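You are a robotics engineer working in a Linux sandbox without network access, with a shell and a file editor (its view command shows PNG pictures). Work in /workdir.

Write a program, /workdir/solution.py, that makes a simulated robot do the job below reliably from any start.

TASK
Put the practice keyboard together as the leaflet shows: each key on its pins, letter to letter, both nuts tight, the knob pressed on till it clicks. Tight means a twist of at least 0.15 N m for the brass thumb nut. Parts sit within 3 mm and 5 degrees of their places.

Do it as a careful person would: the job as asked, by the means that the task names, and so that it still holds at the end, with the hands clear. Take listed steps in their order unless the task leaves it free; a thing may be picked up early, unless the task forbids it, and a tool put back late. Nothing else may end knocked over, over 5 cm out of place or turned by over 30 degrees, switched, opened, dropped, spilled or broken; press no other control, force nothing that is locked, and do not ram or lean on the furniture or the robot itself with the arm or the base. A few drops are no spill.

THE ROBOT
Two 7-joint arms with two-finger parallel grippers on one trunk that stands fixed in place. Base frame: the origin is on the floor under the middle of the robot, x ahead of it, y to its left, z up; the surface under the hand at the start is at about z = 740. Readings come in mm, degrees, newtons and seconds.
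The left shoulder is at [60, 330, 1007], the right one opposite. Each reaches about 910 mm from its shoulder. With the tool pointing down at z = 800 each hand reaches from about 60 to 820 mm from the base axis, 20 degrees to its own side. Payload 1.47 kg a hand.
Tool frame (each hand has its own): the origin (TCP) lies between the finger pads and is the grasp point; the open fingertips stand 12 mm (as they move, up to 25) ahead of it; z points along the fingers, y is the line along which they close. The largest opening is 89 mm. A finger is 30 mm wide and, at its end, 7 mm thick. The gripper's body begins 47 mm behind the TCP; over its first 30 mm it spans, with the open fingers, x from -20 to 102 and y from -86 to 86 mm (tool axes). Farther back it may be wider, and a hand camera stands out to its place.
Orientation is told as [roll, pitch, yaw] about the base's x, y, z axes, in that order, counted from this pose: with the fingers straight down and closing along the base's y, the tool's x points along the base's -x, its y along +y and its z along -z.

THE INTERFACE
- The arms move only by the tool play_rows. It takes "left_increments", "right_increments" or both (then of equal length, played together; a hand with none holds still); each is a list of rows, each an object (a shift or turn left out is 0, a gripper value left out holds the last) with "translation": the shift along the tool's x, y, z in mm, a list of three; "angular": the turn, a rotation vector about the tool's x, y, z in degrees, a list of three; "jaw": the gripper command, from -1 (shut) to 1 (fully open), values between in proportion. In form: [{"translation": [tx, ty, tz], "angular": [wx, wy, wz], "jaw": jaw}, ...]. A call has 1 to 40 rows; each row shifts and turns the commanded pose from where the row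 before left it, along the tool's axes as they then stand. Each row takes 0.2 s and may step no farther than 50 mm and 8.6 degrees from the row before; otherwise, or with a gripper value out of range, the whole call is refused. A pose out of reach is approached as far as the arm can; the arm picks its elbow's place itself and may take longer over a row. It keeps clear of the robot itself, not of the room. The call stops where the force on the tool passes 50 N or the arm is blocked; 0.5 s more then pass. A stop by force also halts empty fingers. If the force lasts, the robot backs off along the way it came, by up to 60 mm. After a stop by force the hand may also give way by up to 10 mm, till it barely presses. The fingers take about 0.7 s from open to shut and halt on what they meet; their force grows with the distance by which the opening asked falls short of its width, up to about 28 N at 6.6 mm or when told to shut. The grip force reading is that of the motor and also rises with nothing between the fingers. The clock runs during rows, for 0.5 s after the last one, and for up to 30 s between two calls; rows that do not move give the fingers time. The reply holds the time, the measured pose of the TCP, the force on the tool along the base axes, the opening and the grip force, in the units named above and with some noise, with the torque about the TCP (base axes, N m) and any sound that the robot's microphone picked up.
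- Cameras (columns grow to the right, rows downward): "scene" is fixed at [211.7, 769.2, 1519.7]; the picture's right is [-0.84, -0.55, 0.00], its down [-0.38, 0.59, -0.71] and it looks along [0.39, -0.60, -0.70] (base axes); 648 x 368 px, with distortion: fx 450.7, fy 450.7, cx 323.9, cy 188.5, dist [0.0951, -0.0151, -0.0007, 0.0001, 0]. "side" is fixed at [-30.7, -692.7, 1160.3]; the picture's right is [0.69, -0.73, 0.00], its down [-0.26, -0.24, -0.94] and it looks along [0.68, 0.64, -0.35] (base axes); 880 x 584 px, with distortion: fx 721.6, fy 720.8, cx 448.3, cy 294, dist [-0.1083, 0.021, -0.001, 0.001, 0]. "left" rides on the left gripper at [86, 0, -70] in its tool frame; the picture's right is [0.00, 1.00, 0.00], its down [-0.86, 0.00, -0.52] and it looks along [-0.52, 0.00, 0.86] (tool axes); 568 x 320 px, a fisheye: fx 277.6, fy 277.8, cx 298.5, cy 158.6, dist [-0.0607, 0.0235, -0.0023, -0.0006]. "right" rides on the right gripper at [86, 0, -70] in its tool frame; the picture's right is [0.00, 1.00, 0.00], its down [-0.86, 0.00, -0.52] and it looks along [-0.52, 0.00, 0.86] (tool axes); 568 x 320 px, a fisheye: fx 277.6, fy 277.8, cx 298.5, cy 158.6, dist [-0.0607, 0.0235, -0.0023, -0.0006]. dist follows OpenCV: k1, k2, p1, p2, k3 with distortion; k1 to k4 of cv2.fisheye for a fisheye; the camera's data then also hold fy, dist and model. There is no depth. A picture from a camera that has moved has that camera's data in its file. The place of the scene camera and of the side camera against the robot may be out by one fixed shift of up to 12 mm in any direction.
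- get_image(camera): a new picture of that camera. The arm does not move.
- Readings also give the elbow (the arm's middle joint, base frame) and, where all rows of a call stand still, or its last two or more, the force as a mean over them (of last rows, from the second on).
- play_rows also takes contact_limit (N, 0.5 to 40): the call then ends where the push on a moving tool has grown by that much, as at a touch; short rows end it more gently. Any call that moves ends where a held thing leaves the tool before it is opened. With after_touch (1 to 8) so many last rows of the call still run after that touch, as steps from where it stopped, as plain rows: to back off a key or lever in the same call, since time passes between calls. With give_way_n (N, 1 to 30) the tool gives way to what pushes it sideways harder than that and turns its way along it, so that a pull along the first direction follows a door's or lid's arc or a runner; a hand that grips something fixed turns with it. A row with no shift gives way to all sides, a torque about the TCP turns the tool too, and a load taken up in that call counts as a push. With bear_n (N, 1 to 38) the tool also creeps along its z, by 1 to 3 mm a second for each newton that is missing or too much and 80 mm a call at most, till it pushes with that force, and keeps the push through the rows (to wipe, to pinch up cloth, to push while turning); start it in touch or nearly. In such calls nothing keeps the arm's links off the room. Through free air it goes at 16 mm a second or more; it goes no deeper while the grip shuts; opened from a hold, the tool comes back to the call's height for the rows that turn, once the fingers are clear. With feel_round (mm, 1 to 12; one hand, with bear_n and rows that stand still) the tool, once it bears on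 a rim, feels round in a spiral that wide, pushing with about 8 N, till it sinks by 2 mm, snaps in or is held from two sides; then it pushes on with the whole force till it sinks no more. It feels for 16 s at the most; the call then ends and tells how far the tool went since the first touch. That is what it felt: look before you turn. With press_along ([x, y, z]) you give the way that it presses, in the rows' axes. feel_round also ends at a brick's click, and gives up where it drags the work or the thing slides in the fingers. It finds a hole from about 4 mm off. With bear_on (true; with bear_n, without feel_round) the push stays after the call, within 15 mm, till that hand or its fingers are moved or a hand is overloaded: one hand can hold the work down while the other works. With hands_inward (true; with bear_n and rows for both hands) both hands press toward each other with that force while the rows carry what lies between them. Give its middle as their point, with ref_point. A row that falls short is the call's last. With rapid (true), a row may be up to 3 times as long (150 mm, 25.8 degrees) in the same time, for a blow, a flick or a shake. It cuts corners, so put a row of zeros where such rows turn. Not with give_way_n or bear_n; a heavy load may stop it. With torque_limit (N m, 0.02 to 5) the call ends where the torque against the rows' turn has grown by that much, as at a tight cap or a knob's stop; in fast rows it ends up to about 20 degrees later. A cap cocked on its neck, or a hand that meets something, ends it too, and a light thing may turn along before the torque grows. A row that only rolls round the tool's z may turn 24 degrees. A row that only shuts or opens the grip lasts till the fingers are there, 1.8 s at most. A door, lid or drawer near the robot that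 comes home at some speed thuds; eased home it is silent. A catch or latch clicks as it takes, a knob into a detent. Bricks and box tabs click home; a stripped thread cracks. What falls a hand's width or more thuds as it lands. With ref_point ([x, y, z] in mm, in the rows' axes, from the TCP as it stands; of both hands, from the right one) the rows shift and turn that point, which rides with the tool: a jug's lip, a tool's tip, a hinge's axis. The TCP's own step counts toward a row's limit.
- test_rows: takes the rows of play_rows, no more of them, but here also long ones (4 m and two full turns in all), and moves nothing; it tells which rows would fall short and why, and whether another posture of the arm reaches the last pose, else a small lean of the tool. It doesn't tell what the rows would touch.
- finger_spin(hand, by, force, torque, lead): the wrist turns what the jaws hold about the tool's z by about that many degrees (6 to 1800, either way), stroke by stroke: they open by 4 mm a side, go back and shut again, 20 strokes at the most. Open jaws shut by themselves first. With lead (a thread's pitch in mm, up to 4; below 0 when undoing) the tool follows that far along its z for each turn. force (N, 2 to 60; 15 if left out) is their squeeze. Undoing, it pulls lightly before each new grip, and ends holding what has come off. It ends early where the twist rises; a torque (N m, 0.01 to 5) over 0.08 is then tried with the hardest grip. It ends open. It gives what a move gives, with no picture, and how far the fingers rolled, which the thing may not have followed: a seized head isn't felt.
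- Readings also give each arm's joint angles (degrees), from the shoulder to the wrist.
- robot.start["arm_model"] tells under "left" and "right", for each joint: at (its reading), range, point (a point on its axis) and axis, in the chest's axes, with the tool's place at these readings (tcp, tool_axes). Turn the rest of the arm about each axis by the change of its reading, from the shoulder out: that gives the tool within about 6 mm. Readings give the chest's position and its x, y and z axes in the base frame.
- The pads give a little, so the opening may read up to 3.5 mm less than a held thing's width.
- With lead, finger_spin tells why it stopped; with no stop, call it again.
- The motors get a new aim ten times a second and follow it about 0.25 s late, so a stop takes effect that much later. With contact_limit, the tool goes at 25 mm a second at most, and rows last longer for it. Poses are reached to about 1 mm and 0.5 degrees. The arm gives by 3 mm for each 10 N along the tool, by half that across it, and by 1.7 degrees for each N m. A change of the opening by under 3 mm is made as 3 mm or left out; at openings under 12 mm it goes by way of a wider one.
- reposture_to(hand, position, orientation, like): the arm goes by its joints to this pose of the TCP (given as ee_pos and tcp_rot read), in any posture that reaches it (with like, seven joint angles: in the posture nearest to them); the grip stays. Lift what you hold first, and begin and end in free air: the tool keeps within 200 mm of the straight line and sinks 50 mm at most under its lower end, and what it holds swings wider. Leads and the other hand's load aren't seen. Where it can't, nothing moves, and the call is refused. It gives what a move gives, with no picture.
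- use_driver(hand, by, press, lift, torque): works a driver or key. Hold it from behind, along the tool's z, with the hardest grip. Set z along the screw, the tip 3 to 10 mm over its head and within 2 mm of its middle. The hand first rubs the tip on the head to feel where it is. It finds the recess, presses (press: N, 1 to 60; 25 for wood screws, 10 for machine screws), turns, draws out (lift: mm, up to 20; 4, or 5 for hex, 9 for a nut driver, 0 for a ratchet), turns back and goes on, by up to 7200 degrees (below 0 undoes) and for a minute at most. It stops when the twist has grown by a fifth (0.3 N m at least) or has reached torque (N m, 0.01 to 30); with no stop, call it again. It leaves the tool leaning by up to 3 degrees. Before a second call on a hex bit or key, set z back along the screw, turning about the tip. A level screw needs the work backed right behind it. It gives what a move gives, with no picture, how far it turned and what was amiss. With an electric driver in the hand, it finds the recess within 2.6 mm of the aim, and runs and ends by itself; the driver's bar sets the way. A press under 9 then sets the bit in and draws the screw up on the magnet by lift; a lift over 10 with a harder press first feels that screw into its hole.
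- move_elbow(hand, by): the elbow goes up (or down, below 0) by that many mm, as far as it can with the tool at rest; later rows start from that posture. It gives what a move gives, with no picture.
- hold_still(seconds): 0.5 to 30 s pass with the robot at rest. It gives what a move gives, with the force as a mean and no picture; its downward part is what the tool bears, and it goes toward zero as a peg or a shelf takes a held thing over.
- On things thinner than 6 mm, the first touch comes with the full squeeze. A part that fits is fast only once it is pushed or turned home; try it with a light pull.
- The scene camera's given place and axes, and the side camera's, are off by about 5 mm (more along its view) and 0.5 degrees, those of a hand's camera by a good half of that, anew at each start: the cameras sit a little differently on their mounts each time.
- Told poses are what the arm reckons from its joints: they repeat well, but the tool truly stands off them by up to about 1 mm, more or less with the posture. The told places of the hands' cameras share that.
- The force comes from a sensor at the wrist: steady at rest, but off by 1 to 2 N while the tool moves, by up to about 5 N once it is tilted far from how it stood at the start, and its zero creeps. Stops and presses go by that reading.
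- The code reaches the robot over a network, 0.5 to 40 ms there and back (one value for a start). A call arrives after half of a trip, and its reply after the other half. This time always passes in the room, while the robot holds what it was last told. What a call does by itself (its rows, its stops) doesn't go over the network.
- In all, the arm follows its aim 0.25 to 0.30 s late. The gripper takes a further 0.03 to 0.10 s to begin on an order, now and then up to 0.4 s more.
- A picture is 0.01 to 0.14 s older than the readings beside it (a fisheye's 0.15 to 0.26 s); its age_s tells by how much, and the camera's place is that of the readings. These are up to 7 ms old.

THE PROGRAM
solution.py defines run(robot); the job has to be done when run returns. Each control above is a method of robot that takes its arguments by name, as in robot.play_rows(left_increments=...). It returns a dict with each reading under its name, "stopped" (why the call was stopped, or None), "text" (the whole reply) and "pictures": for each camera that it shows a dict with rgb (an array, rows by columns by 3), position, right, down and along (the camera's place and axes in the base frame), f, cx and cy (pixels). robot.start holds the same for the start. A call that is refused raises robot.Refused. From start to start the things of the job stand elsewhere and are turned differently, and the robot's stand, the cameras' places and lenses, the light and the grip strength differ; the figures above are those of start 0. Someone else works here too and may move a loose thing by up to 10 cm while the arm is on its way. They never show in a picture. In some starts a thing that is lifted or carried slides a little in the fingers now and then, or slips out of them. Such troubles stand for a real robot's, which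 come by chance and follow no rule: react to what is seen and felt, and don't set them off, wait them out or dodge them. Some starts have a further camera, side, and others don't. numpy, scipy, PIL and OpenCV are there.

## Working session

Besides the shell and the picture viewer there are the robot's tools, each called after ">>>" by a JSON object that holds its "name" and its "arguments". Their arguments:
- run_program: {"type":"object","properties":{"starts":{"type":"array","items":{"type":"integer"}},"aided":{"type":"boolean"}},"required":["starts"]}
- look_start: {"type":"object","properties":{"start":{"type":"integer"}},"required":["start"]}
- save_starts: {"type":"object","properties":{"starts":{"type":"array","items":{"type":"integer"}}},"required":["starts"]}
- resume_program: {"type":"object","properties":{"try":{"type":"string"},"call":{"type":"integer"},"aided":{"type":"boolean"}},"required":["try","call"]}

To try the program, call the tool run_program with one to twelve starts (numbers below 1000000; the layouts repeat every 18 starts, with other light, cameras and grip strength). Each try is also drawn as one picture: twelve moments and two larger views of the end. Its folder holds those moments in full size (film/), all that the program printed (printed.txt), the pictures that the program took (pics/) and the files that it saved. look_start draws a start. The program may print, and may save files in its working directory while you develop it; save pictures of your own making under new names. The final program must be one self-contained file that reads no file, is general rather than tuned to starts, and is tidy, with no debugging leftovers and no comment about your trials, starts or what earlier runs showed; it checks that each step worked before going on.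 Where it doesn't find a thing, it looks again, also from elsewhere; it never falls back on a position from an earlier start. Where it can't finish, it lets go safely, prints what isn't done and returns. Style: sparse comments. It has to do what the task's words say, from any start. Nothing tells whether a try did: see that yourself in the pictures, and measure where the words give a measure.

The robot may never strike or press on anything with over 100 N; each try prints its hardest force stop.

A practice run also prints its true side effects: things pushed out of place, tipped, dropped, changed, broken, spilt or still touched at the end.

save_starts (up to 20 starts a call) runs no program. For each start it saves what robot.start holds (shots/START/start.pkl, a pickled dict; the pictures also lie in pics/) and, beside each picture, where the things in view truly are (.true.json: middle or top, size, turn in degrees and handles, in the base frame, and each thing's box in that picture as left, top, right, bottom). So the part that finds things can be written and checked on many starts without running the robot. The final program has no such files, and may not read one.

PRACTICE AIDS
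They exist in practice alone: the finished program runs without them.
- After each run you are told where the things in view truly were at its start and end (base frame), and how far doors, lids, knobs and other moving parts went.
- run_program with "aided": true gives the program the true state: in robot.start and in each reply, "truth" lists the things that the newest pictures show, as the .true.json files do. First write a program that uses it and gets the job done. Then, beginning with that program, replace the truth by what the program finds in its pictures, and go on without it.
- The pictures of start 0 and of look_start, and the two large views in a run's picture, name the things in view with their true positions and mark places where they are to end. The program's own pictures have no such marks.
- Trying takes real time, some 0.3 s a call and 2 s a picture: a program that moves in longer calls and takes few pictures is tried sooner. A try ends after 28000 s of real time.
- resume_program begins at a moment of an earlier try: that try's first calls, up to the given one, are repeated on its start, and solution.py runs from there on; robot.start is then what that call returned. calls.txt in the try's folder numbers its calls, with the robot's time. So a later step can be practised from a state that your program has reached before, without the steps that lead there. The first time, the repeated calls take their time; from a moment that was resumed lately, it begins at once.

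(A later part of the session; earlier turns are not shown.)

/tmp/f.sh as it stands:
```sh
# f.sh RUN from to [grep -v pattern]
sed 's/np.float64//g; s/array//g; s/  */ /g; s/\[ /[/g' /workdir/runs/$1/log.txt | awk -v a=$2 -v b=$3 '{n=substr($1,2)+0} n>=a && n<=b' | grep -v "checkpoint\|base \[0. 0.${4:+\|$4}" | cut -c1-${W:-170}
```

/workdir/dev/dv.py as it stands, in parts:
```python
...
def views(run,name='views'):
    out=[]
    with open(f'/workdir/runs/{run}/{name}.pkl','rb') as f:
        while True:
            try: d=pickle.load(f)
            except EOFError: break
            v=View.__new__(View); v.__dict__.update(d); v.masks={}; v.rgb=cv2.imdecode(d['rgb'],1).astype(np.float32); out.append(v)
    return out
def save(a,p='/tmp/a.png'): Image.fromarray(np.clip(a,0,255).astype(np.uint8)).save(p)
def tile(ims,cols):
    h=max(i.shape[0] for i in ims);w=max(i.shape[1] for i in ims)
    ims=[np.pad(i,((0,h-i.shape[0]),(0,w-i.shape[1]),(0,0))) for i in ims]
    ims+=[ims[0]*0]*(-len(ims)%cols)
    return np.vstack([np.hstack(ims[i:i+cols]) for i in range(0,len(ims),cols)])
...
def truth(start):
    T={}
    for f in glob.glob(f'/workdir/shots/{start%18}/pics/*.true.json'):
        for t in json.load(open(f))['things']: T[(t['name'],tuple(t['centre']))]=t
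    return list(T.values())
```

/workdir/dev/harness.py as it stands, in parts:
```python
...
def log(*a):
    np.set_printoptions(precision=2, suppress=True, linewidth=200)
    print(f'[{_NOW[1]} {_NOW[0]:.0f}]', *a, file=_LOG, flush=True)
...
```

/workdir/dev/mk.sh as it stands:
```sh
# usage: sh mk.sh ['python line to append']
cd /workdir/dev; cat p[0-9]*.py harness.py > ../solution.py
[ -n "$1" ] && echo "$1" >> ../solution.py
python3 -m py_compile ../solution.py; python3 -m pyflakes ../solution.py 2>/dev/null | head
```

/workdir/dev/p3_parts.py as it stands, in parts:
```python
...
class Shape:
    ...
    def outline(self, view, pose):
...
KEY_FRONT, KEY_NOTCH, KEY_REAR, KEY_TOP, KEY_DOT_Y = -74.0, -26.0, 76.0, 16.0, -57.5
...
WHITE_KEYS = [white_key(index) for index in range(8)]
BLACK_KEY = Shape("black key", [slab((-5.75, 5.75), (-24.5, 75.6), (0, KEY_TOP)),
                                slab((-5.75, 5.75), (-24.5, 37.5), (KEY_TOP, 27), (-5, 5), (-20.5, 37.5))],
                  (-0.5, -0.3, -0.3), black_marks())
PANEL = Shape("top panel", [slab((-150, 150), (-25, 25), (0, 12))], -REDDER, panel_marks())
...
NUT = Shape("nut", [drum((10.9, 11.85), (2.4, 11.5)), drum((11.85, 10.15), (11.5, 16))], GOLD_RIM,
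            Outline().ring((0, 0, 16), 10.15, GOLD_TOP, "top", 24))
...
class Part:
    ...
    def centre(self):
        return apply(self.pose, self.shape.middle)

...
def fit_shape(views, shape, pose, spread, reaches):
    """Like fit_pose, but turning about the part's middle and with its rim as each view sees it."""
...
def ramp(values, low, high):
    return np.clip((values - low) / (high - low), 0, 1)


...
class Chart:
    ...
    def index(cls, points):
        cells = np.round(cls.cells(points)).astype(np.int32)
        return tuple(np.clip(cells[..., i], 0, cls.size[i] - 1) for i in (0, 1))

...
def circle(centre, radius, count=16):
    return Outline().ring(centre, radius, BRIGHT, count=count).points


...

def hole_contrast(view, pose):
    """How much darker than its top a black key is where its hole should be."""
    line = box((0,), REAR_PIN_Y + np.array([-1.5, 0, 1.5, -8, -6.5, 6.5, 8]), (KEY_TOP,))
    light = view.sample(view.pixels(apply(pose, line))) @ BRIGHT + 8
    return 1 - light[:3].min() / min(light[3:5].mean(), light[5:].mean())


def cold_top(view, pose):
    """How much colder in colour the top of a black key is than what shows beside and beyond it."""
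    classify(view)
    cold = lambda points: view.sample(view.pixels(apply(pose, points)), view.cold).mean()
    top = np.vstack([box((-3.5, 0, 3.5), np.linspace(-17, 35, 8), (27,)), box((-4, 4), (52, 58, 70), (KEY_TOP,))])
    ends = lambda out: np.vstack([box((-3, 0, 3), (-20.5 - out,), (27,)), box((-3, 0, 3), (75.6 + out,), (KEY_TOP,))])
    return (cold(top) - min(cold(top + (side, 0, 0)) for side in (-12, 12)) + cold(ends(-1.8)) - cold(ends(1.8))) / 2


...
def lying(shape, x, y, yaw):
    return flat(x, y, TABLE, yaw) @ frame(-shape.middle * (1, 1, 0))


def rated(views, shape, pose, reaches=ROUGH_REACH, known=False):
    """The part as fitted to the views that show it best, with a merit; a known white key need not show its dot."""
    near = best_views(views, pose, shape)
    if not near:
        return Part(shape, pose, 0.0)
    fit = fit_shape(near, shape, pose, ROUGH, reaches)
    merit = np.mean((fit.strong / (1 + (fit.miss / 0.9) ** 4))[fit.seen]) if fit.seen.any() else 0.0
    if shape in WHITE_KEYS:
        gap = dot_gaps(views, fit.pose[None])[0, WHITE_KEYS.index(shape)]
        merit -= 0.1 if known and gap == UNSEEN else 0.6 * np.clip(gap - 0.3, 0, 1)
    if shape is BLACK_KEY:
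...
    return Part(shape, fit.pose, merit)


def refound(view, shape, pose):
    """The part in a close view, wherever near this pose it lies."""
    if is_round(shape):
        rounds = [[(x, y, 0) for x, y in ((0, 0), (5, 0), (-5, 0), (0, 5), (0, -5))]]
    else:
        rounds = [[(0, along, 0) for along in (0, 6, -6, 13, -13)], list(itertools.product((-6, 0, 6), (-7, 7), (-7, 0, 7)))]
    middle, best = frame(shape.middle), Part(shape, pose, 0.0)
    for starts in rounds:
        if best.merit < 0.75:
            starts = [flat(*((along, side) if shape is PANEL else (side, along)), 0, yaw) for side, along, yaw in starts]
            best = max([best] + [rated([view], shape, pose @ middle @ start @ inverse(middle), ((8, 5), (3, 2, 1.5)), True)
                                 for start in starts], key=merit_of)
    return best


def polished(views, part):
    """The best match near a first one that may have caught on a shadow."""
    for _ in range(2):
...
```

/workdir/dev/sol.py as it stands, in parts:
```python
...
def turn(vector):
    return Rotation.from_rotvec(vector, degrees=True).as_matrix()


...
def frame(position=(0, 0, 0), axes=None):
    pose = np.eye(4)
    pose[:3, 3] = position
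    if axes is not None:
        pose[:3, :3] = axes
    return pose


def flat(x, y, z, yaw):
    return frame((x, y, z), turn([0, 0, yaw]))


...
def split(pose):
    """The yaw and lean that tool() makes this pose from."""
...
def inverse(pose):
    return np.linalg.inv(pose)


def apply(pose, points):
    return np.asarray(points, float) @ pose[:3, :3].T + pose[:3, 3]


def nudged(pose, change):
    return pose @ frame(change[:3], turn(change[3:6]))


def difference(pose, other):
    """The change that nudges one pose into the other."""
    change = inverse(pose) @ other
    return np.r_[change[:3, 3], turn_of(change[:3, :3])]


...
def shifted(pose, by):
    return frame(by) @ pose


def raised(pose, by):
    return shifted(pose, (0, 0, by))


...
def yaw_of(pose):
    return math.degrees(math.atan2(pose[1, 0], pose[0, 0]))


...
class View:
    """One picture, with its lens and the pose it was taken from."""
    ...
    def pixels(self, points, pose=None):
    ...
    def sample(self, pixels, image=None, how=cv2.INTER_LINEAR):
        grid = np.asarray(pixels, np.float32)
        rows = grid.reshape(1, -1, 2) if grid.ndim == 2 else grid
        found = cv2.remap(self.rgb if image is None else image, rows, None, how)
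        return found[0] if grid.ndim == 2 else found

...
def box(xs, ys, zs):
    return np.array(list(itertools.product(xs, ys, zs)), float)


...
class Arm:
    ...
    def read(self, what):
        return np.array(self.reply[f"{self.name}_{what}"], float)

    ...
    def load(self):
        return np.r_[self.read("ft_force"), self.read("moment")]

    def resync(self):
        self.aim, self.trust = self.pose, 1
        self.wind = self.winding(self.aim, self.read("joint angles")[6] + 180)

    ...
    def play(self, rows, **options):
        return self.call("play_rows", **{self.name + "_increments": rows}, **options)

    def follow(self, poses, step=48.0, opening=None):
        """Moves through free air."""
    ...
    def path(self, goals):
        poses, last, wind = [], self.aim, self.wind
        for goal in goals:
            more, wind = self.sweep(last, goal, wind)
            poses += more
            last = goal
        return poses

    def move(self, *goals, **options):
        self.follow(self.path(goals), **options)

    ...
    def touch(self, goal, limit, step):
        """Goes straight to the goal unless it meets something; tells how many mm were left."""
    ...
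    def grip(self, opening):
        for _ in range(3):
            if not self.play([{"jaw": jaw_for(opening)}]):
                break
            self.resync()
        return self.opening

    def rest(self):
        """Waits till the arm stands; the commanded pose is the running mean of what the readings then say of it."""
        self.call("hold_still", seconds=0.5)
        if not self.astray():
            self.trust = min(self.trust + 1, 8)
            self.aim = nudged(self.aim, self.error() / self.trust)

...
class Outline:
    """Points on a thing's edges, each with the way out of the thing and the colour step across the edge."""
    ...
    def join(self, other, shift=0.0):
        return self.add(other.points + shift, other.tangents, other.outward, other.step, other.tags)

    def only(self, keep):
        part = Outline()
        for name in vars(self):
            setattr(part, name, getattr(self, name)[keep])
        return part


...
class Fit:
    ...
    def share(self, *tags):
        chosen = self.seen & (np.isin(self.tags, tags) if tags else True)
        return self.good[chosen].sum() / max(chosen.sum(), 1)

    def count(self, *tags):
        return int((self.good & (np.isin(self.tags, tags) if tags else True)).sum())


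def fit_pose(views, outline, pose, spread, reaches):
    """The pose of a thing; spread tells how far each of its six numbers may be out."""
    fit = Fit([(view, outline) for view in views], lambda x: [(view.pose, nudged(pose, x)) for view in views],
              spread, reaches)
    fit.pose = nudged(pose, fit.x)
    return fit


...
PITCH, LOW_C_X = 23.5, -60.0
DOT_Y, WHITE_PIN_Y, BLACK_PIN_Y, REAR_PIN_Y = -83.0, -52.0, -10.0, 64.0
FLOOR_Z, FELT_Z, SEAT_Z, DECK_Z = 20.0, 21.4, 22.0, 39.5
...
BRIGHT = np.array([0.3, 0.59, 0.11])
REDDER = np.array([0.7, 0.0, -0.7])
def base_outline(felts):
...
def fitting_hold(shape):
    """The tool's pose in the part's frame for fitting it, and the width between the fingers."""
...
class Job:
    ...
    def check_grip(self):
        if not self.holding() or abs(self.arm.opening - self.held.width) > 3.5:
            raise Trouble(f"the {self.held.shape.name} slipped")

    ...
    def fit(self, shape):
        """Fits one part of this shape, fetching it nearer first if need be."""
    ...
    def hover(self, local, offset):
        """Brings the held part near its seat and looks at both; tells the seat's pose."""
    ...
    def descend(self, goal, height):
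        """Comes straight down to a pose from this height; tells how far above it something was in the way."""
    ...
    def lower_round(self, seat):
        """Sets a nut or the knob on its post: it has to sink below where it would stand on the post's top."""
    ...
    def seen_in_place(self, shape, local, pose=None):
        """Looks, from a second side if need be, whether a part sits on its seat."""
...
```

View /tmp/a.png

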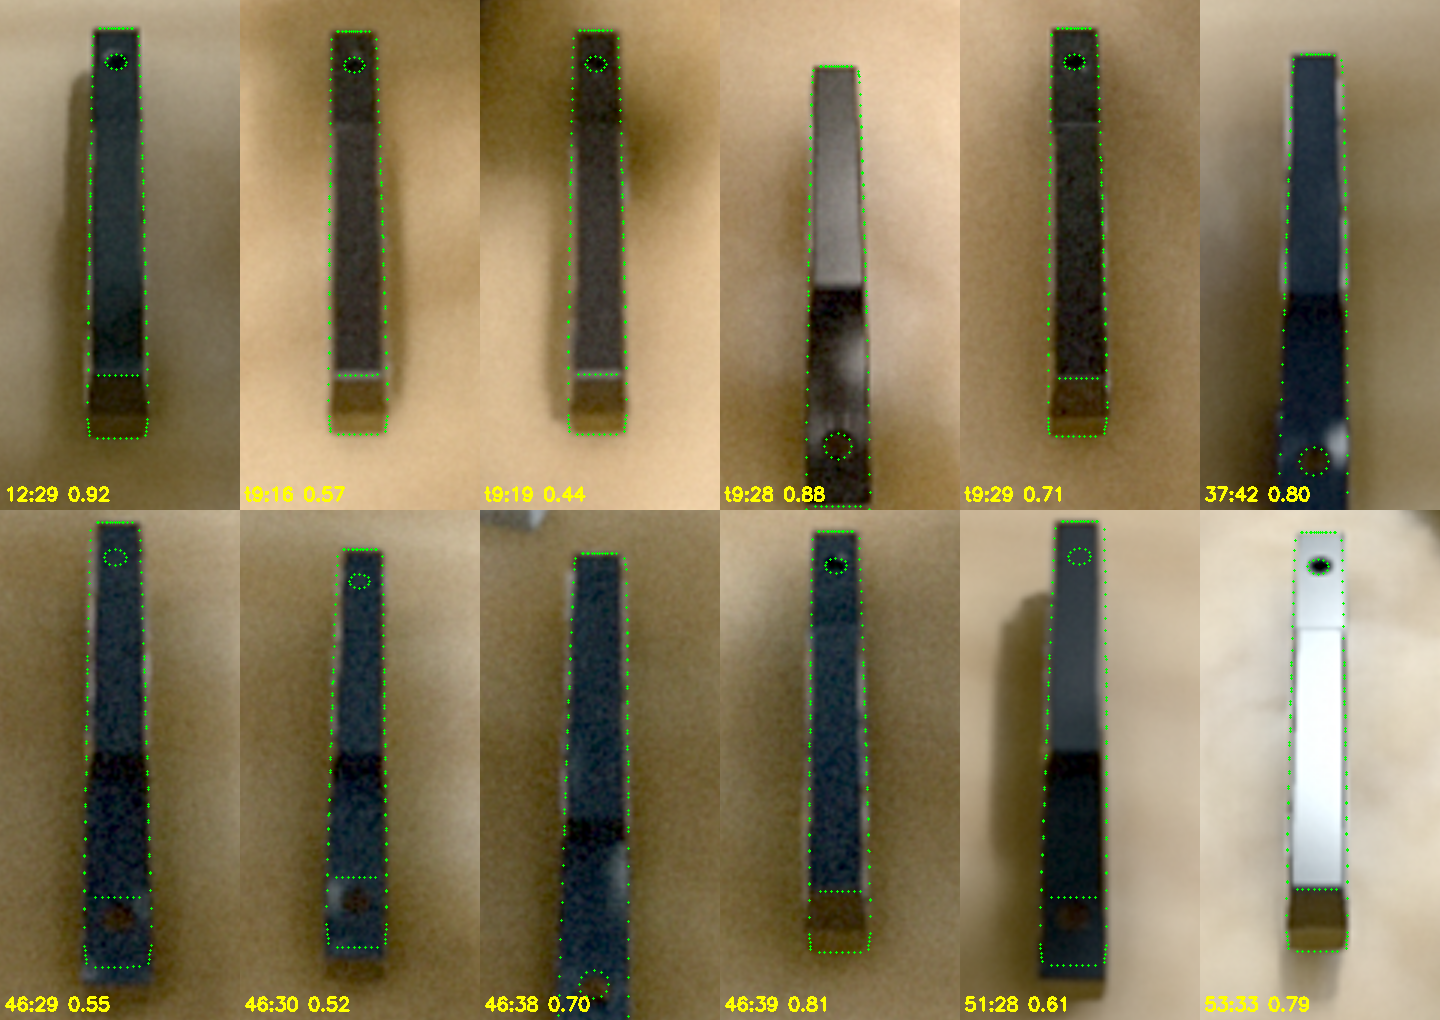

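```bash
cd /workdir; cat dev/t_find.py; W=260 sh /tmp/f.sh 014_start51 0 130 "base\|view\|down\|seated\|gripped\|elbow" | cut -c1-260 | grep -v "^.*parts 1[0-9]" | head -30; python3 - <<'E'
import sys,gzip,glob,re; sys.path.insert(0,'/workdir/dev')
from dv import *
for s in (46,51):
    S=sorted((int(re.findall(r'state_(\d+)',f)[0]),f) for f in glob.glob(f'/workdir/runs/014_start{s}/state_*.pkl'))
    st=pickle.load(gzip.open(S[0][1]))
    print([(apply(p['pose'],BLACK_KEY.middle)[:2].round(),round(yaw_of(p['pose'])),round(p['merit'],2)) for p in st['parts'][0] if p['shape']=='black key'])
    print([(t['centre'],t['yaw']) for t in truth(s) if 'black' in t['name']])
E
```

```text
from dv import *
import time,pickle
BASES=pickle.load(open('/workdir/dev/bases.pkl','rb'))
def nm(n): return n.replace(' piano key','').replace('note ','').replace('brass thumb ','').replace(' key','').lower()
def survey(r):
    V=views(r)
    if r[:3]=='006': return [V[i] for i in (4,5,6,7,12,13,14,15)]
    if r[:3] in('007','008'): return [V[i] for i in (4,5,6,7,8,13,14,15,16)]
    return views(r,'survey')[:12]
def check(parts,start,verbose=False):
    T=truth(start); out=[]; used=set()
    for t in T:
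        c=[(np.linalg.norm(p.centre[:2]-t['centre'][:2]),i) for i,p in enumerate(parts) if nm(p.shape.name)==nm(t['name'])]
        if not c or min(c)[0]>10: out.append(f"MISS {t['name']} {t['centre']}"); continue
        d,i=min(c); used.add(i); p=parts[i]
        e=wrap(yaw_of(p.pose)-t['yaw'])
        if p.shape is NUT: e=0
        if p.shape is PANEL: e=wrap(2*e)/2
        if verbose or d>3 or abs(e)>2 or p.merit<.68: out.append(f"{p.shape.name} d{d:.1f} a{e:.1f} m{p.merit:.2f}")
    for i,p in enumerate(parts):
        if i not in used: out.append(f"{'' if p.shape is KNOB else 'EXTRA '}{p.shape.name} {p.centre[:2].round()} m{p.merit:.2f}")
    return out
if __name__=='__main__':
    ims=[]
    for r in sys.argv[1:]:
        V=survey(r); t=time.time(); ch=Chart(V); n=int(r.split('start')[1]); base=Part(BASE,flat(*BASES[n%18],740,-90)); ch.clear_off(base)
        parts=find_parts(V,ch,STOCK,[base]); print(r,round(time.time()-t,1),*check(parts,n),sep=' | ')
        print('   round',[f"{rated(V,NUT,p.pose).merit:.2f}/{rated(V,KNOB,p.pose).merit:.2f}" for p in parts if is_round(p.shape)],flush=True)
        c=ch.classes; im=c[...,0,None]*[255,255,255]+c[...,1,None]*[255,0,255]+c[...,2,None]*[255,200,0]+c[...,3,None]*[0,0,255]+ch.bare[...,None]*[70,50,30]
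        room=room_on(ch.bare,ch.cover,parts+[base]); im[np.abs(room)<3]=(0,255,0); im[np.abs(room-30)<1]=(0,120,0)
        ims.append(im[::-1,::-1])
    save(tile(ims,2),"/tmp/charts.png")
[10 14] cal [1.55 -0.04 -3.73 -0.6 -0.17 0.06 -0.67 0.91 -0.07 -0.19] [573.74 88.65 739.93] -89.93 0.97
[38 51] cal [-2.25 -2.29 4.13 -0.26 0.26 0.11 0.81 1.44 -0. -0.01] [573.65 87.37 740. ] -90.44 0.95
[50 66] plan black key [417.25 70.43 753.26] right 14 27.5
[53 92] take black key ((0.78), ([0.29, 0.77, 0.03, 0. , -0. , -0. ]))
[68 113] plan black key [643.24 -238.86 753.27] right 16 27.5
[71 120] take black key ((0.8), ([0.72, -0.25, -0.14, -0. , -0. , 0.07]))
[88 144] plan black key [536.49 572.14 753.04] left 49 27.5
[93 159] take black key ((0.76), ([0.02, -0.32, -0.05, -0. , -0. , -0.01]))
[111 188] plan black key [652.3 -383.95 753.26] right 128 27.5
[112 191] travel right 420 4 [663.44 -380.9 838.9 ]
[115 199] take black key ((0.68), ([-0.74, -1.55, 0.17, 0. , -0. , -0.14]))
[119 204] travel right 115 3 [561.65 42.92 832.96]
[(array([ 394., -292.]), -74, np.float64(1.08)), (array([531., 302.]), -89, np.float64(1.04)), (array([418., 348.]), -81, np.float64(0.99)), (array([ 608., -365.]), -120, np.float64(0.87)), (array([417., -20.]), 16, np.float64(0.8))]
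[([418.0, 348.0, 753.0], -81.0), ([395.0, -292.0, 753.0], -73.0), ([609.0, -365.0, 753.0], -119.0), ([529.0, 301.0, 753.0], -89.0), ([418.0, -21.0, 753.0], 16.0)]
[(array([536., 572.]), -113, np.float64(0.94)), (array([ 643., -239.]), 95, np.float64(0.86)), (array([417.,  70.]), 115, np.float64(0.79)), (array([ 717., -153.]), -76, np.float64(0.79)), (array([ 652., -384.]), 105, np.float64(0.76))]
[([417.0, 70.0, 753.0], 115.0), ([644.0, -239.0, 753.0], 96.0), ([654.0, -385.0, 753.0], 106.0), ([537.0, 572.0, 753.0], -113.0), ([717.0, -153.0, 753.0], -76.0)]
```

```bash
cd /workdir/dev; python3 - <<'E'
s=open('p3_parts.py').read()
a=s.index('def hole_contrast'); b=s.index('def cold_top')
s=s[:a]+'''def hole_contrast(view, pose):
    """How much darker or warmer than its top a black key is where its hole should be."""
    line = box((-0.7, 0.7), REAR_PIN_Y + np.array([-1.5, 0, 1.5, -8, -6.5, 6.5, 8]), (KEY_TOP,))
    colours = np.log(view.sample(view.pixels(apply(pose, line))).reshape(2, 7, 3).mean(0) + 8)
    gaps = np.array([colours[around].mean(0) - colours[:3] for around in ([3, 4], [5, 6])])
    return np.maximum((gaps @ BRIGHT).min(0), (gaps @ -REDDER).min(0)).max()


'''+s[b:]
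s=s.replace('''        signs = [ramp(cold_top(view, fit.pose), 0.2, 1.0) if known else ramp(hole_contrast(view, fit.pose), 0.1, 0.45) for view in near]
        merit += 0.5 * np.mean(signs) - 0.3 if known else 0.25 * np.mean(signs) - 0.1
''','''        merit += np.mean([0.25 * ramp(hole_contrast(view, fit.pose), 0.1, 0.5) + 0.25 * ramp(cold_top(view, fit.pose), 0.1, 0.9)
                          for view in near]) - 0.25
''')
open('p3_parts.py','w').write(s)
E
cat > /tmp/bk4.py <<'E'
import sys,time; sys.path.insert(0,'/workdir/dev')
from dv import *
T=pickle.load(open('/tmp/takes.pkl','rb'))
def mk(d):
    v=View.__new__(View); v.__dict__.update(d); v.masks={}; v.rgb=v.rgb.astype(np.float32); return v
B=[t for t in T if t[2]=='black key']; rng=np.random.default_rng(0); M=[]; t0=time.time()
for r,k,name,pose,d,tr,sp in B:
    v=mk(d); p=refound(v,BLACK_KEY,pose); df=difference(pose,p.pose)
    q=refound(v,BLACK_KEY,lying(BLACK_KEY,*p.centre[:2],yaw_of(p.pose)+180))
    M.append((p.merit,q.merit,p.merit-q.merit))
    if p.merit<.6 or M[-1][2]<.15: print(r,k,sp,np.round(M[-1],2),df[[0,1,5]],round(hole_contrast(v,p.pose),2),round(cold_top(v,p.pose),2),round(hole_contrast(v,q.pose),2),round(cold_top(v,q.pose),2))
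print(len(M),np.percentile(M,(0,5,50,95,100),axis=0),time.time()-t0)
E
python3 /tmp/bk4.py > /tmp/o1.txt & python3 t_find.py $(cd ../runs; ls -d 013_* 014_*) | grep -v "^   round" > /tmp/o2.txt; wait; cat /tmp/o1.txt /tmp/o2.txt | cut -c1-220
```

```text
013_start11 29 False [0.8  0.67 0.13] [ 0.32 -0.94  0.05] 0.43 0.77 0.54 0.49
014_start46 29 False [ 0.47  0.85 -0.39] [-0.04  9.57 -0.06] 0.03 0.72 1.09 0.93
014_start46 30 False [ 0.46  0.85 -0.39] [-0.16  9.86  0.2 ] 0.06 0.63 0.83 0.91
014_start47 25 False [0.86 0.72 0.14] [-0.88 -0.33 -0.33] 0.55 1.0 0.7 0.72
014_start51 16 False [0.81 0.76 0.05] [ 0.24  0.79 -0.03] 1.18 0.69 0.61 0.64
014_start51 28 False [ 0.52  0.86 -0.34] [ 0.27  3.1  -0.9 ] -0.01 0.76 0.67 0.95
014_start51 30 False [ 0.52  0.91 -0.4 ] [-0.02  3.19 -0.07] 0.01 0.65 0.78 0.9
014_start51 32 False [ 0.58  0.91 -0.33] [0.06 3.1  0.01] -0.02 0.68 0.69 0.9
120 [[ 0.46  0.32 -0.4 ]
 [ 0.7   0.41  0.13]
 [ 0.95  0.54  0.42]
 [ 1.09  0.86  0.51]
 [ 1.21  0.93  0.64]] 54.66460657119751
013_start11 | 14.1 | knob [699. 406.] m0.92
013_start12 | 10.5 | knob [730. 457.] m0.96
013_start13 | 12.2 | knob [821. 319.] m0.99
013_start14 | 14.2 | knob [575. 606.] m0.93
013_start15 | 10.2 | knob [840. 462.] m0.95
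013_start16 | 11.2 | low C d1.5 a0.0 m0.64 | knob [523. 500.] m0.90
013_start17 | 11.2 | knob [659. 396.] m0.89
013_start9 | 12.9 | black key d1.4 a-0.0 m0.57 | knob [425. 402.] m0.94
014_start36 | 10.6 | nut d0.1 a0.0 m0.65 | knob [777. 370.] m0.92
014_start37 | 11.0 | knob [351. 261.] m0.88
014_start38 | 10.8 | nut d1.0 a0.0 m0.64 | nut d1.1 a0.0 m0.64 | knob [665. 530.] m0.93
014_start39 | 11.1 | knob [487. 486.] m0.95
014_start41 | 11.1 | knob [671. 449.] m0.96
014_start43 | 14.0 | nut d0.9 a0.0 m0.65 | nut d1.2 a0.0 m0.68 | knob [719. 376.] m0.93
014_start46 | 14.4 | nut d1.7 a0.0 m0.66 | nut d1.8 a0.0 m0.55 | knob [540. 352.] m0.90
014_start47 | 17.5 | nut d1.6 a0.0 m0.66 | knob [699. 406.] m0.89
014_start49 | 16.5 | knob [821. 318.] m0.95
014_start50 | 12.0 | knob [576. 606.] m0.93
014_start51 | 14.1 | knob [839. 463.] m0.92
014_start53 | 9.5 | knob [659. 395.] m0.95
```

```bash
cd /workdir/dev; python3 - <<'E'
s=open('p3_parts.py').read()
s=s.replace('''                                 for start in starts], key=merit_of)
    return best
''','''                                 for start in starts], key=merit_of)
    if shape is BLACK_KEY and turnable and best.merit < 0.7:
        other = refound(view, shape, lying(shape, *best.centre[:2], yaw_of(best.pose) + 180), False)
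        return other if other.merit > best.merit + 0.15 else best
    return best
''').replace("def refound(view, shape, pose):","def refound(view, shape, pose, turnable=True):")
open('p3_parts.py','w').write(s)
E
cd /workdir; grep -h -B3 "NOT SEATED" runs/014_start{36,46,47}/log.txt | grep "view\|seated" | cut -c1-120; grep -H -B3 "seated nut" runs/01[34]_*/log.txt | grep "seated nut" | sed 's/runs.//; s/.log.txt//; s/  */ /g'| cut -c1-110
```

```text
[406 632] view 62 left
[406 632] seated top panel [ 0.48 -1.3  -0.42  0.35 -0.11  0.47] 2.8 132 0.47 dot 0
[505 764] view 72 left
[505 764] seated top panel [ 0.2  -0.7  -0.94  0.21 -0.35  0.25] 2.4 140 0.49 dot 0
[508 767] view 73 left
[508 767] seated top panel [-0.36 -1.53 -2.54  0.15 -0.22  0.11] 3.7 220 0.71 dot 0
[398 600] view 60 left
[398 600] seated top panel [ 0.19 -0.76 -0.66  0.18 -0.1   0.22] 1.7 134 0.49 dot 0
013_start12:[616 1018] seated nut [ 0.14 -0.12 -0.27 -0. 0. -0. ] 0.3 44 0.71 dot 0
013_start12:[649 1220] seated nut [ 0.55 -0.34 -1.23 -0. 0. -0. ] 1.4 49 0.79 dot 0
013_start16:[403 749] seated nut [ 0.48 -0.19 -1.47 0. 0. 0. ] 1.6 57 0.92 dot 0
013_start16:[437 956] seated nut [ 0.47 -0.48 -1.3 0. 0. 0. ] 1.5 52 0.83 dot 0
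013_start9:[395 730] seated nut [ 0.21 0.16 -0.71 0. 0. 0. ] 0.8 46 0.74 dot 0
013_start9:[430 937] seated nut [-0.03 -2.29 0.33 0. 0. -0. ] 2.3 54 0.84 dot 0
014_start36:[537 907] seated nut [ 0.13 0.02 -0.07 0. 0. -0. ] 0.1 37 0.6 dot 0
014_start38:[428 833] seated nut [ 0.19 -0.69 -0.64 0. 0. 0. ] 1.0 42 0.68 dot 0
014_start38:[554 1163] seated nut [ 0.71 -0.32 -0.58 -0. 0. -0.01] 1.0 53 0.79 dot 0
014_start39:[462 713] seated nut [-0.08 0.4 -2.27 0. -0. -0. ] 2.3 8 0.13 dot 0
014_start39:[465 716] seated nut [-0.84 -0.8 -7.12 0. -0. 0. ] 7.2 27 0.38 dot 0
014_start39:[489 768] seated nut [ 0.01 0.01 0.46 -0. 0. 0. ] 0.5 1 0.02 dot 0
014_start39:[492 771] seated nut [-0.12 0. -3.79 -0. -0. -0. ] 3.8 1 0.01 dot 0
014_start39:[524 944] seated nut [ 0.54 -0.35 -0.18 0. 0. -0. ] 0.7 43 0.69 dot 0
014_start41:[414 686] seated nut [ 0.02 0.02 0.76 -0. 0. 0. ] 0.8 1 0.02 dot 0
014_start41:[417 689] seated nut [ 0.02 0.04 0.6 -0. 0. 0. ] 0.6 2 0.03 dot 0
014_start43:[448 854] seated nut [ 0.51 -0.13 -0.77 -0. 0. 0. ] 0.9 48 0.75 dot 0
014_start43:[482 1048] seated nut [-0.01 -1.47 0.28 0. 0. -0. ] 1.5 48 0.77 dot 0
014_start46:[547 960] seated nut [ 0.51 -0.46 -0.5 0. 0. 0. ] 0.9 45 0.73 dot 0
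014_start47:[441 787] seated nut [ 0.12 -0.19 -0.26 0. 0. -0. ] 0.3 48 0.77 dot 0
014_start47:[481 1003] seated nut [ 0.57 -0.23 0.03 -0. 0. -0. ] 0.6 52 0.78 dot 0
014_start49:[443 791] seated nut [ 0.2 0.23 -1.23 0. 0. -0. ] 1.3 45 0.73 dot 0
014_start49:[477 998] seated nut [-0. -0.89 0.53 -0. 0. -0. ] 1.0 47 0.76 dot 0
014_start53:[447 723] seated nut [-0.02 -0.09 -0.54 0. -0. -0. ] 0.6 2 0.03 dot 0
014_start53:[451 728] seated nut [ 0.02 -0.02 0.73 0. 0. 0. ] 0.7 1 0.02 dot 0
014_start53:[548 984] seated nut [ 0.2 0.29 -0.1 -0. 0. -0. ] 0.4 51 0.82 dot 0
```

```bash
cd /workdir; cat > /tmp/ps.py <<'E'
import sys,gzip,glob,re; sys.path.insert(0,'/workdir/dev')
from dv import *
def base_at(r,n):
    S=sorted((int(re.findall(r'state_(\d+)',f)[0]),f) for f in glob.glob(f'/workdir/runs/{r}/state_*.pkl'))
    return pickle.load(gzip.open([f for c,f in S if c>=n][0]))['base']
def draw(v,pts,s=2,col=(0,255,0),a=None):
    if a is None: a=cv2.resize(255*(v.rgb/255)**0.7,None,fx=s,fy=s,interpolation=cv2.INTER_CUBIC)
    for q in v.pixels(pts): cv2.circle(a,tuple(((q+.5)*s-.5).round().astype(int).tolist()),1,col,-1)
    return a
if __name__=='__main__':
  ims=[]
  for r,k in (('014_start36',62),('014_start46',72),('014_start46',73),('014_start47',60)):
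    v=views(r)[k]; seat=base_at(r,v.call)@frame((-2,64,DECK_Z))
    fit=fit_shape([v],PANEL,seat,(0.4,0.4,3,.2,1.5,.3),((6,4),(2,1.5))); o=PANEL.outline(v,fit.pose); P=apply(fit.pose,o.points)
    print(fit.x,fit.share(),fit.share('rim'),fit.share('stripe'),fit.share('hole'))
    a=draw(v,P[fit.good],2); a=draw(v,P[~fit.good],2,(255,0,0),a); ims.append(a[::-1,::-1][100:500,100:1000])
  save(tile(ims,2))
E
python3 /tmp/ps.py; grep -H "seated top" runs/01[34]_*/log.txt | sed 's/runs.//; s/.log.txt//; s/  */ /g'| cut -c1-110
```

```text
[-0.42  1.33 -0.39 -0.34  0.1   0.42] 0.4731182795698925 0.49142857142857144 0.5119047619047619 0.15
[-0.36  0.55 -0.98 -0.23  0.5   0.36] 0.48936170212765956 0.519774011299435 0.5294117647058824 0.05
[ 0.39  1.43 -3.18 -0.07  0.2   0.17] 0.7419354838709677 0.732620320855615 0.8141592920353983 0.1
[-0.17  0.82 -0.64 -0.19  0.14  0.2 ] 0.4889705882352941 0.4941860465116279 0.575 0.1
013_start12:[491 734] seated top panel [-0.19 -1.18 -0.19 0.36 0.19 -0.18] 1.9 178 0.64 dot 0
013_start15:[467 717] seated top panel [-0.04 -1.12 -0.23 0.35 -0.02 0.2 ] 1.7 211 0.76 dot 0
013_start16:[380 582] seated top panel [ 0.13 -1.54 -0.63 0.27 -0.18 0.16] 2.3 167 0.6 dot 0
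013_start9:[372 566] seated top panel [ 0.36 -1.08 -0.42 0.35 -0.24 0.47] 2.7 191 0.7 dot 0
014_start36:[406 632] seated top panel [ 0.48 -1.3 -0.42 0.35 -0.11 0.47] 2.8 132 0.47 dot 0
014_start36:[409 635] seated top panel [ 0.45 -1.92 -2.12 0.07 0.1 0.27] 3.3 200 0.66 dot 0
014_start38:[403 662] seated top panel [ 0.2 0.86 -0.53 -0.28 0.09 -0.2 ] 1.5 168 0.62 dot 0
014_start39:[430 654] seated top panel [ 0.13 -0.93 -0.14 0.23 -0.08 0.33] 1.9 200 0.74 dot 0
014_start41:[392 635] seated top panel [ 0.31 -0.91 -0.34 0.23 -0.09 0.3 ] 1.9 184 0.66 dot 0
014_start43:[425 686] seated top panel [ 0.17 -0.75 -0.51 0.09 0.08 0.19] 1.3 142 0.52 dot 0
014_start46:[505 764] seated top panel [ 0.2 -0.7 -0.94 0.21 -0.35 0.25] 2.4 140 0.49 dot 0
014_start46:[508 767] seated top panel [-0.36 -1.53 -2.54 0.15 -0.22 0.11] 3.7 220 0.71 dot 0
014_start46:[524 792] seated top panel [-0.06 -0.9 -1.11 0.19 -0.37 0.37] 2.9 209 0.61 dot 0
014_start47:[398 600] seated top panel [ 0.19 -0.76 -0.66 0.18 -0.1 0.22] 1.7 134 0.49 dot 0
014_start47:[401 604] seated top panel [-0.2 -0.98 -1.47 0.16 -0.2 0.2 ] 2.6 184 0.61 dot 0
014_start49:[420 627] seated top panel [ 0.21 -0.7 -0.56 0.17 -0.18 0.38] 2.1 147 0.54 dot 0
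014_start53:[408 653] seated top panel [-0.19 -1.31 -0.51 0.31 0.08 -0.17] 2.0 174 0.64 dot 0
```

View /tmp/a.png

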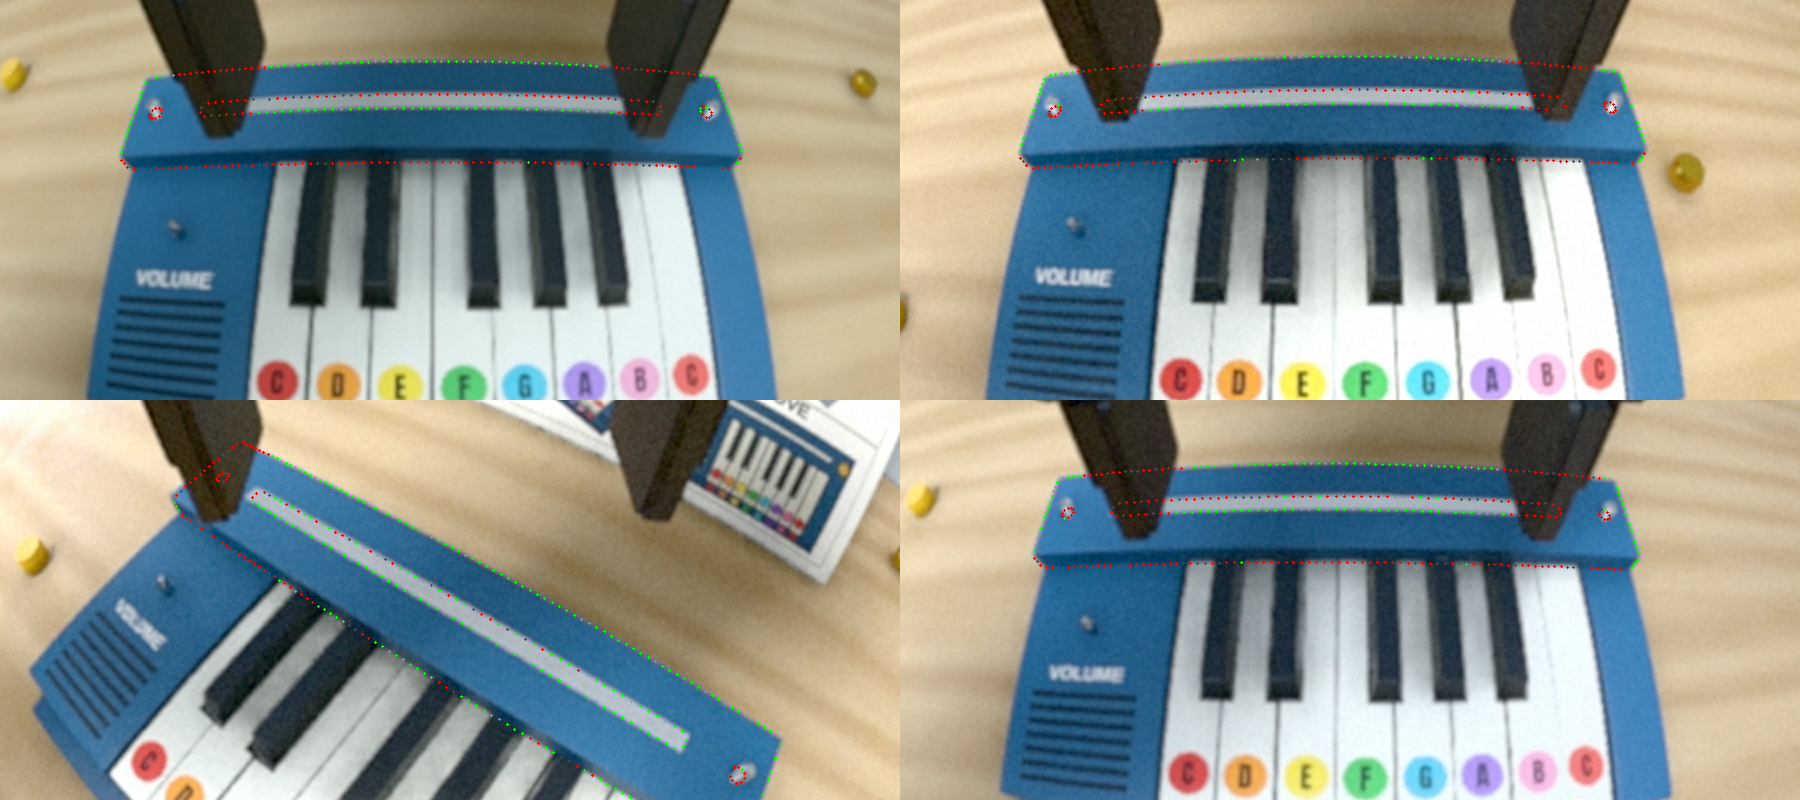

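```bash
cd /workdir; cat > /tmp/pj.py <<'E'
import sys; sys.path.insert(0,'/tmp')
from ps import *
print([(t['name'],t['size'],t['foot_top_z']) for t in truth(0) if 'panel' in t['name'] or 'nut' in t['name']])
rows=[]
for r in sorted(os.listdir('/workdir/runs')):
    if r[:3] not in('013','014'): continue
    L=open(f'/workdir/runs/{r}/log.txt').read().split('\n')
    n=[int(l.split()[0][1:]) for l in L if 'seated top' in l]
    if not n: continue
    S=sorted((int(re.findall(r'state_(\d+)',f)[0]),f) for f in glob.glob(f'/workdir/runs/{r}/state_*.pkl'))
    for v in views(r):
        if v.call<n[0]: continue
        st=pickle.load(gzip.open([f for c,f in S if c>=v.call][0])) if v.call<=S[-1][0] else None
        if st is None: continue
        base=st['base']; eye=apply(inverse(base),v.pose[:3,3])
        if np.linalg.norm(eye-(0,0,40))>330: continue
        o=base_outline(False)
        for i,k in enumerate(WHITE_KEYS): o.join(k.marks.only(k.marks.tags=='dot'),(LOW_C_X+i*PITCH,0,SEAT_Z))
        f=fit_pose([v],o,base,(3,3,.4,.01,.01,1),(6,4,2,1.5))
        if f.count()<120 or f.share()<.7: continue
        # each long edge of the panel on its own: offset in y at the assumed height
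        res=[]
        for y,z,step,sgn in ((68,51.5,(.6,.4,0),-1),(60,51.5,(.6,.4,0),1),(89,51.5,-REDDER,-1)):
            e=Outline().line((-100*sgn,y,z),(100*sgn,y,z),step,'e',4)
            g=fit_pose([v],e,f.pose,(.01,3,.01,.01,.01,.2),(5,3,2,1.5))
            res.append(g.x[1] if g.count()>20 else np.nan)
        rows.append((r[-2:],v.call,(eye[1]-64)/(eye[2]-51.5),*res))
a=np.array([x[2:] for x in rows]); np.save('/tmp/pj.npy',a)
for j,name in enumerate(('stripe back','stripe front','panel back')):
    ok=np.isfinite(a[:,j+1]); A=np.c_[np.ones(ok.sum()),a[ok,0]]; c=np.linalg.lstsq(A,a[ok,j+1],rcond=None)[0]
    print(name,ok.sum(),'dy',c[0].round(2),'dz',(-c[1]).round(2),'sd',np.std(a[ok,j+1]-A@c).round(2),'slopes',np.percentile(a[ok,0],(0,25,50,75,100)))
E
python3 /tmp/pj.py
```

```text
[('top panel', [300.0, 50.0, 12.0], [740.0, 752.0]), ('brass thumb nut', [24.0, 24.0, 16.0], [740.0, 756.0]), ('brass thumb nut', [24.0, 24.0, 16.0], [740.0, 756.0])]
stripe back 57 dy 0.17 dz 1.0 sd 0.47 slopes [-1.6  -0.87 -0.78 -0.57 -0.32]
stripe front 57 dy -0.14 dz 0.56 sd 0.43 slopes [-1.6  -0.87 -0.78 -0.57 -0.32]
panel back 57 dy -0.29 dz 0.21 sd 0.46 slopes [-1.6  -0.87 -0.78 -0.57 -0.32]
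```

```bash
cd /workdir; cat > /tmp/n2.py <<'E'
import sys; sys.path.insert(0,'/tmp')
from ps import *
R=[]
for r in sorted(os.listdir('/workdir/runs')):
    if r[:3] not in('013','014'): continue
    L=open(f'/workdir/runs/{r}/log.txt').read().split('\n'); C={int(l.split()[0]):re.sub(r'\{.*?\}','',l) for l in open(f'/workdir/runs/{r}/mycalls.txt')}
    for l in L:
        if 'spun' in l and 'rose to' in l:
            k=int(l.split()[0][1:]); g=[np.array(x.split(','),float) for x in re.findall(r'\[([^\]]*)\]',C[k])[:3]]
            b=base_at(r,k); p=apply(inverse(b),g[0]); R.append(p); print(r,k,p,g[2])
R=np.array(R); print(R[R[:,0]>0].mean(0),R[R[:,0]<0].mean(0),R[R[:,0]>0].std(0),R[R[:,0]<0].std(0), fitting_hold(NUT)[0][2,3])
E
python3 /tmp/n2.py
```

```text
013_start12 611 [134.68  64.7   82.6 ] [0.  0.2 0.1]
013_start12 644 [-136.12   63.56   77.6 ] [0.1 0.4 0.1]
013_start16 398 [134.66  62.74  78.4 ] [ 0.3 -0.4  0.2]
013_start16 432 [-136.6    63.31   83.8 ] [ 0.2 -0.6 -0.7]
013_start9 390 [134.34  64.53  81.9 ] [ 1.  -0.4 -0.1]
013_start9 425 [-135.34   64.74   84.7 ] [0.  0.2 0.2]
014_start36 531 [133.54  64.12  79.8 ] [-0.6 -0.1 -0.5]
014_start38 422 [134.25  64.16  81.1 ] [-0.1  0.2  0. ]
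014_start38 549 [-137.11   64.47   82.7 ] [ 0.6  0.1 -0.1]
014_start39 519 [133.89  64.48  80.7 ] [0.2 0.1 0.3]
014_start43 443 [134.2   63.83  80.6 ] [-0.4  0.3  0.5]
014_start43 477 [-136.87   64.76   82.3 ] [0.9 0.6 1.2]
014_start46 542 [134.16  64.41  82.7 ] [-0.2  0.2  0.4]
014_start47 436 [134.91  64.15  85.2 ] [1.  0.2 0.2]
014_start47 476 [-137.34   64.96   81.  ] [0.7 0.5 0.7]
014_start49 438 [134.24  64.46  82.4 ] [-0.9  0.1  0.5]
014_start49 472 [-137.08   64.93   81.5 ] [ 1.  -0.1  0.2]
014_start53 542 [133.88  63.76  79.5 ] [ 0.   0.2 -0.8]
[134.25  64.12  81.35] [-136.64   64.39   81.94] [0.38 0.52 1.79] [0.65 0.62 2.13] 29.09788247282403
```

```bash
cd /workdir/dev; cat > x_nut.py <<'E'
SKIP = ('black key','low C','D','E','F','G','A','B','high C','knob')
def _take2(self, part, grip, _take=Job.take):
    if part.shape is not NUT: return _take(self, part, grip)
    _take(self, part, grip)
    arm = self.arm
    goal = part.pose @ part.hold
    arm.touch(raised(goal, -1), 2, 2); log('back down', difference(goal, arm.pose), arm.load)
    arm.grip(36); first = arm.pose
    way = 90 if arm.wind < 180 else -90
    arm.move(frame(arm.aim[:3, 3], turn([0, 0, way * arm.side]) @ arm.aim[:3, :3]))
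    arm.rest(); second = arm.pose
    arm.grip(0); arm.rest()
    log('regrip', second[:3, 3] - first[:3, 3], arm.pose[:3, 3] - first[:3, 3], arm.opening, arm.load)
    part.hold = nudged(fitting_hold(NUT)[0], (0, 0, 0, 0, 0, 0))
    part.hold = nudged(part.hold, (np.r_[inverse(arm.pose)[:3, :3] @ (arm.pose[:3, 3] - first[:3, 3]) * (1, 0, 0), 0, 0, 0]))
    log('hold', part.hold[:3, 3])
    arm.follow([raised(arm.aim, 12)], 6)
Job.take = _take2
def _fit_nut(self, local):
    arm = self.arm
    seat = self.hover(local, (0, 0, 27)); vis = inverse(self.base) @ seat
    seat = self.base @ local
    log('vision stud', vis[:2, 3], 'model', local[:2, 3])
    yaw = (40 if arm.side < 0 else 320) - arm.wind
    seat = seat @ flat(0, 0, 0, yaw * arm.side)
    arm.move(raised(seat, 20) @ self.held.hold)
    B = self.base[:3, :3].T
    def report(what):
        arm.rest()
        log(what, apply(inverse(self.base), arm.pose[:3, 3]) - local[:3, 3] - (0, 0, self.held.hold[2, 3]), 'F', B @ (arm.load - calm)[:3], 'M', B @ (arm.load - calm)[3:], arm.opening)
    def screw(angle, **k):
        n = math.ceil(abs(angle) / 15)
        s = arm.play([{"angular": [0, 0, angle / n]}] * n, **k); arm.resync()
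        if s: log('   stop', s)
    for dx, dy in ((0, 0), (0, 1), (0, -1), (1, 0), (-1, 0), (0, 2), (0, -2), (2, 0), (-2, 0), (0, 3), (0, 0)):
        goal = shifted(seat, self.base[:3, :3] @ (dx, dy, 0)) @ self.held.hold
        arm.move(raised(goal, 15)); arm.rest(); calm = arm.load
        left = self.descend(goal, 13); report(f'landed {dx} {dy}')
        if left < 6.9:
            total = 0
            for step in (45, 90, 135):
                screw(step, bear_n=4); total += step; report(f'   turned {total}')
                z = arm.aim
                arm.follow([raised(z, 2.4)]); report('      pulled')
                caught = (arm.load - calm)[2] < -2
                arm.follow([z])
                if caught: break
            screw(-total - 25, bear_n=2); report('   undone')
            left = arm.touch(raised(arm.aim, 8), 4, 1); report(f'   lifted {left:.1f}')
            if left: break
        else:
            arm.follow([raised(arm.aim, 6)])
        self.check_grip()
    self.lower_round(seat)
    screw(270, bear_n=4)
    self.held = None
    arm.grip(36)
    self.seen_in_place(NUT, local)
Job.fit_nut = _fit_nut
E
sh mk.sh "$(cat x_nut.py)"
```

```text
(no output)
```

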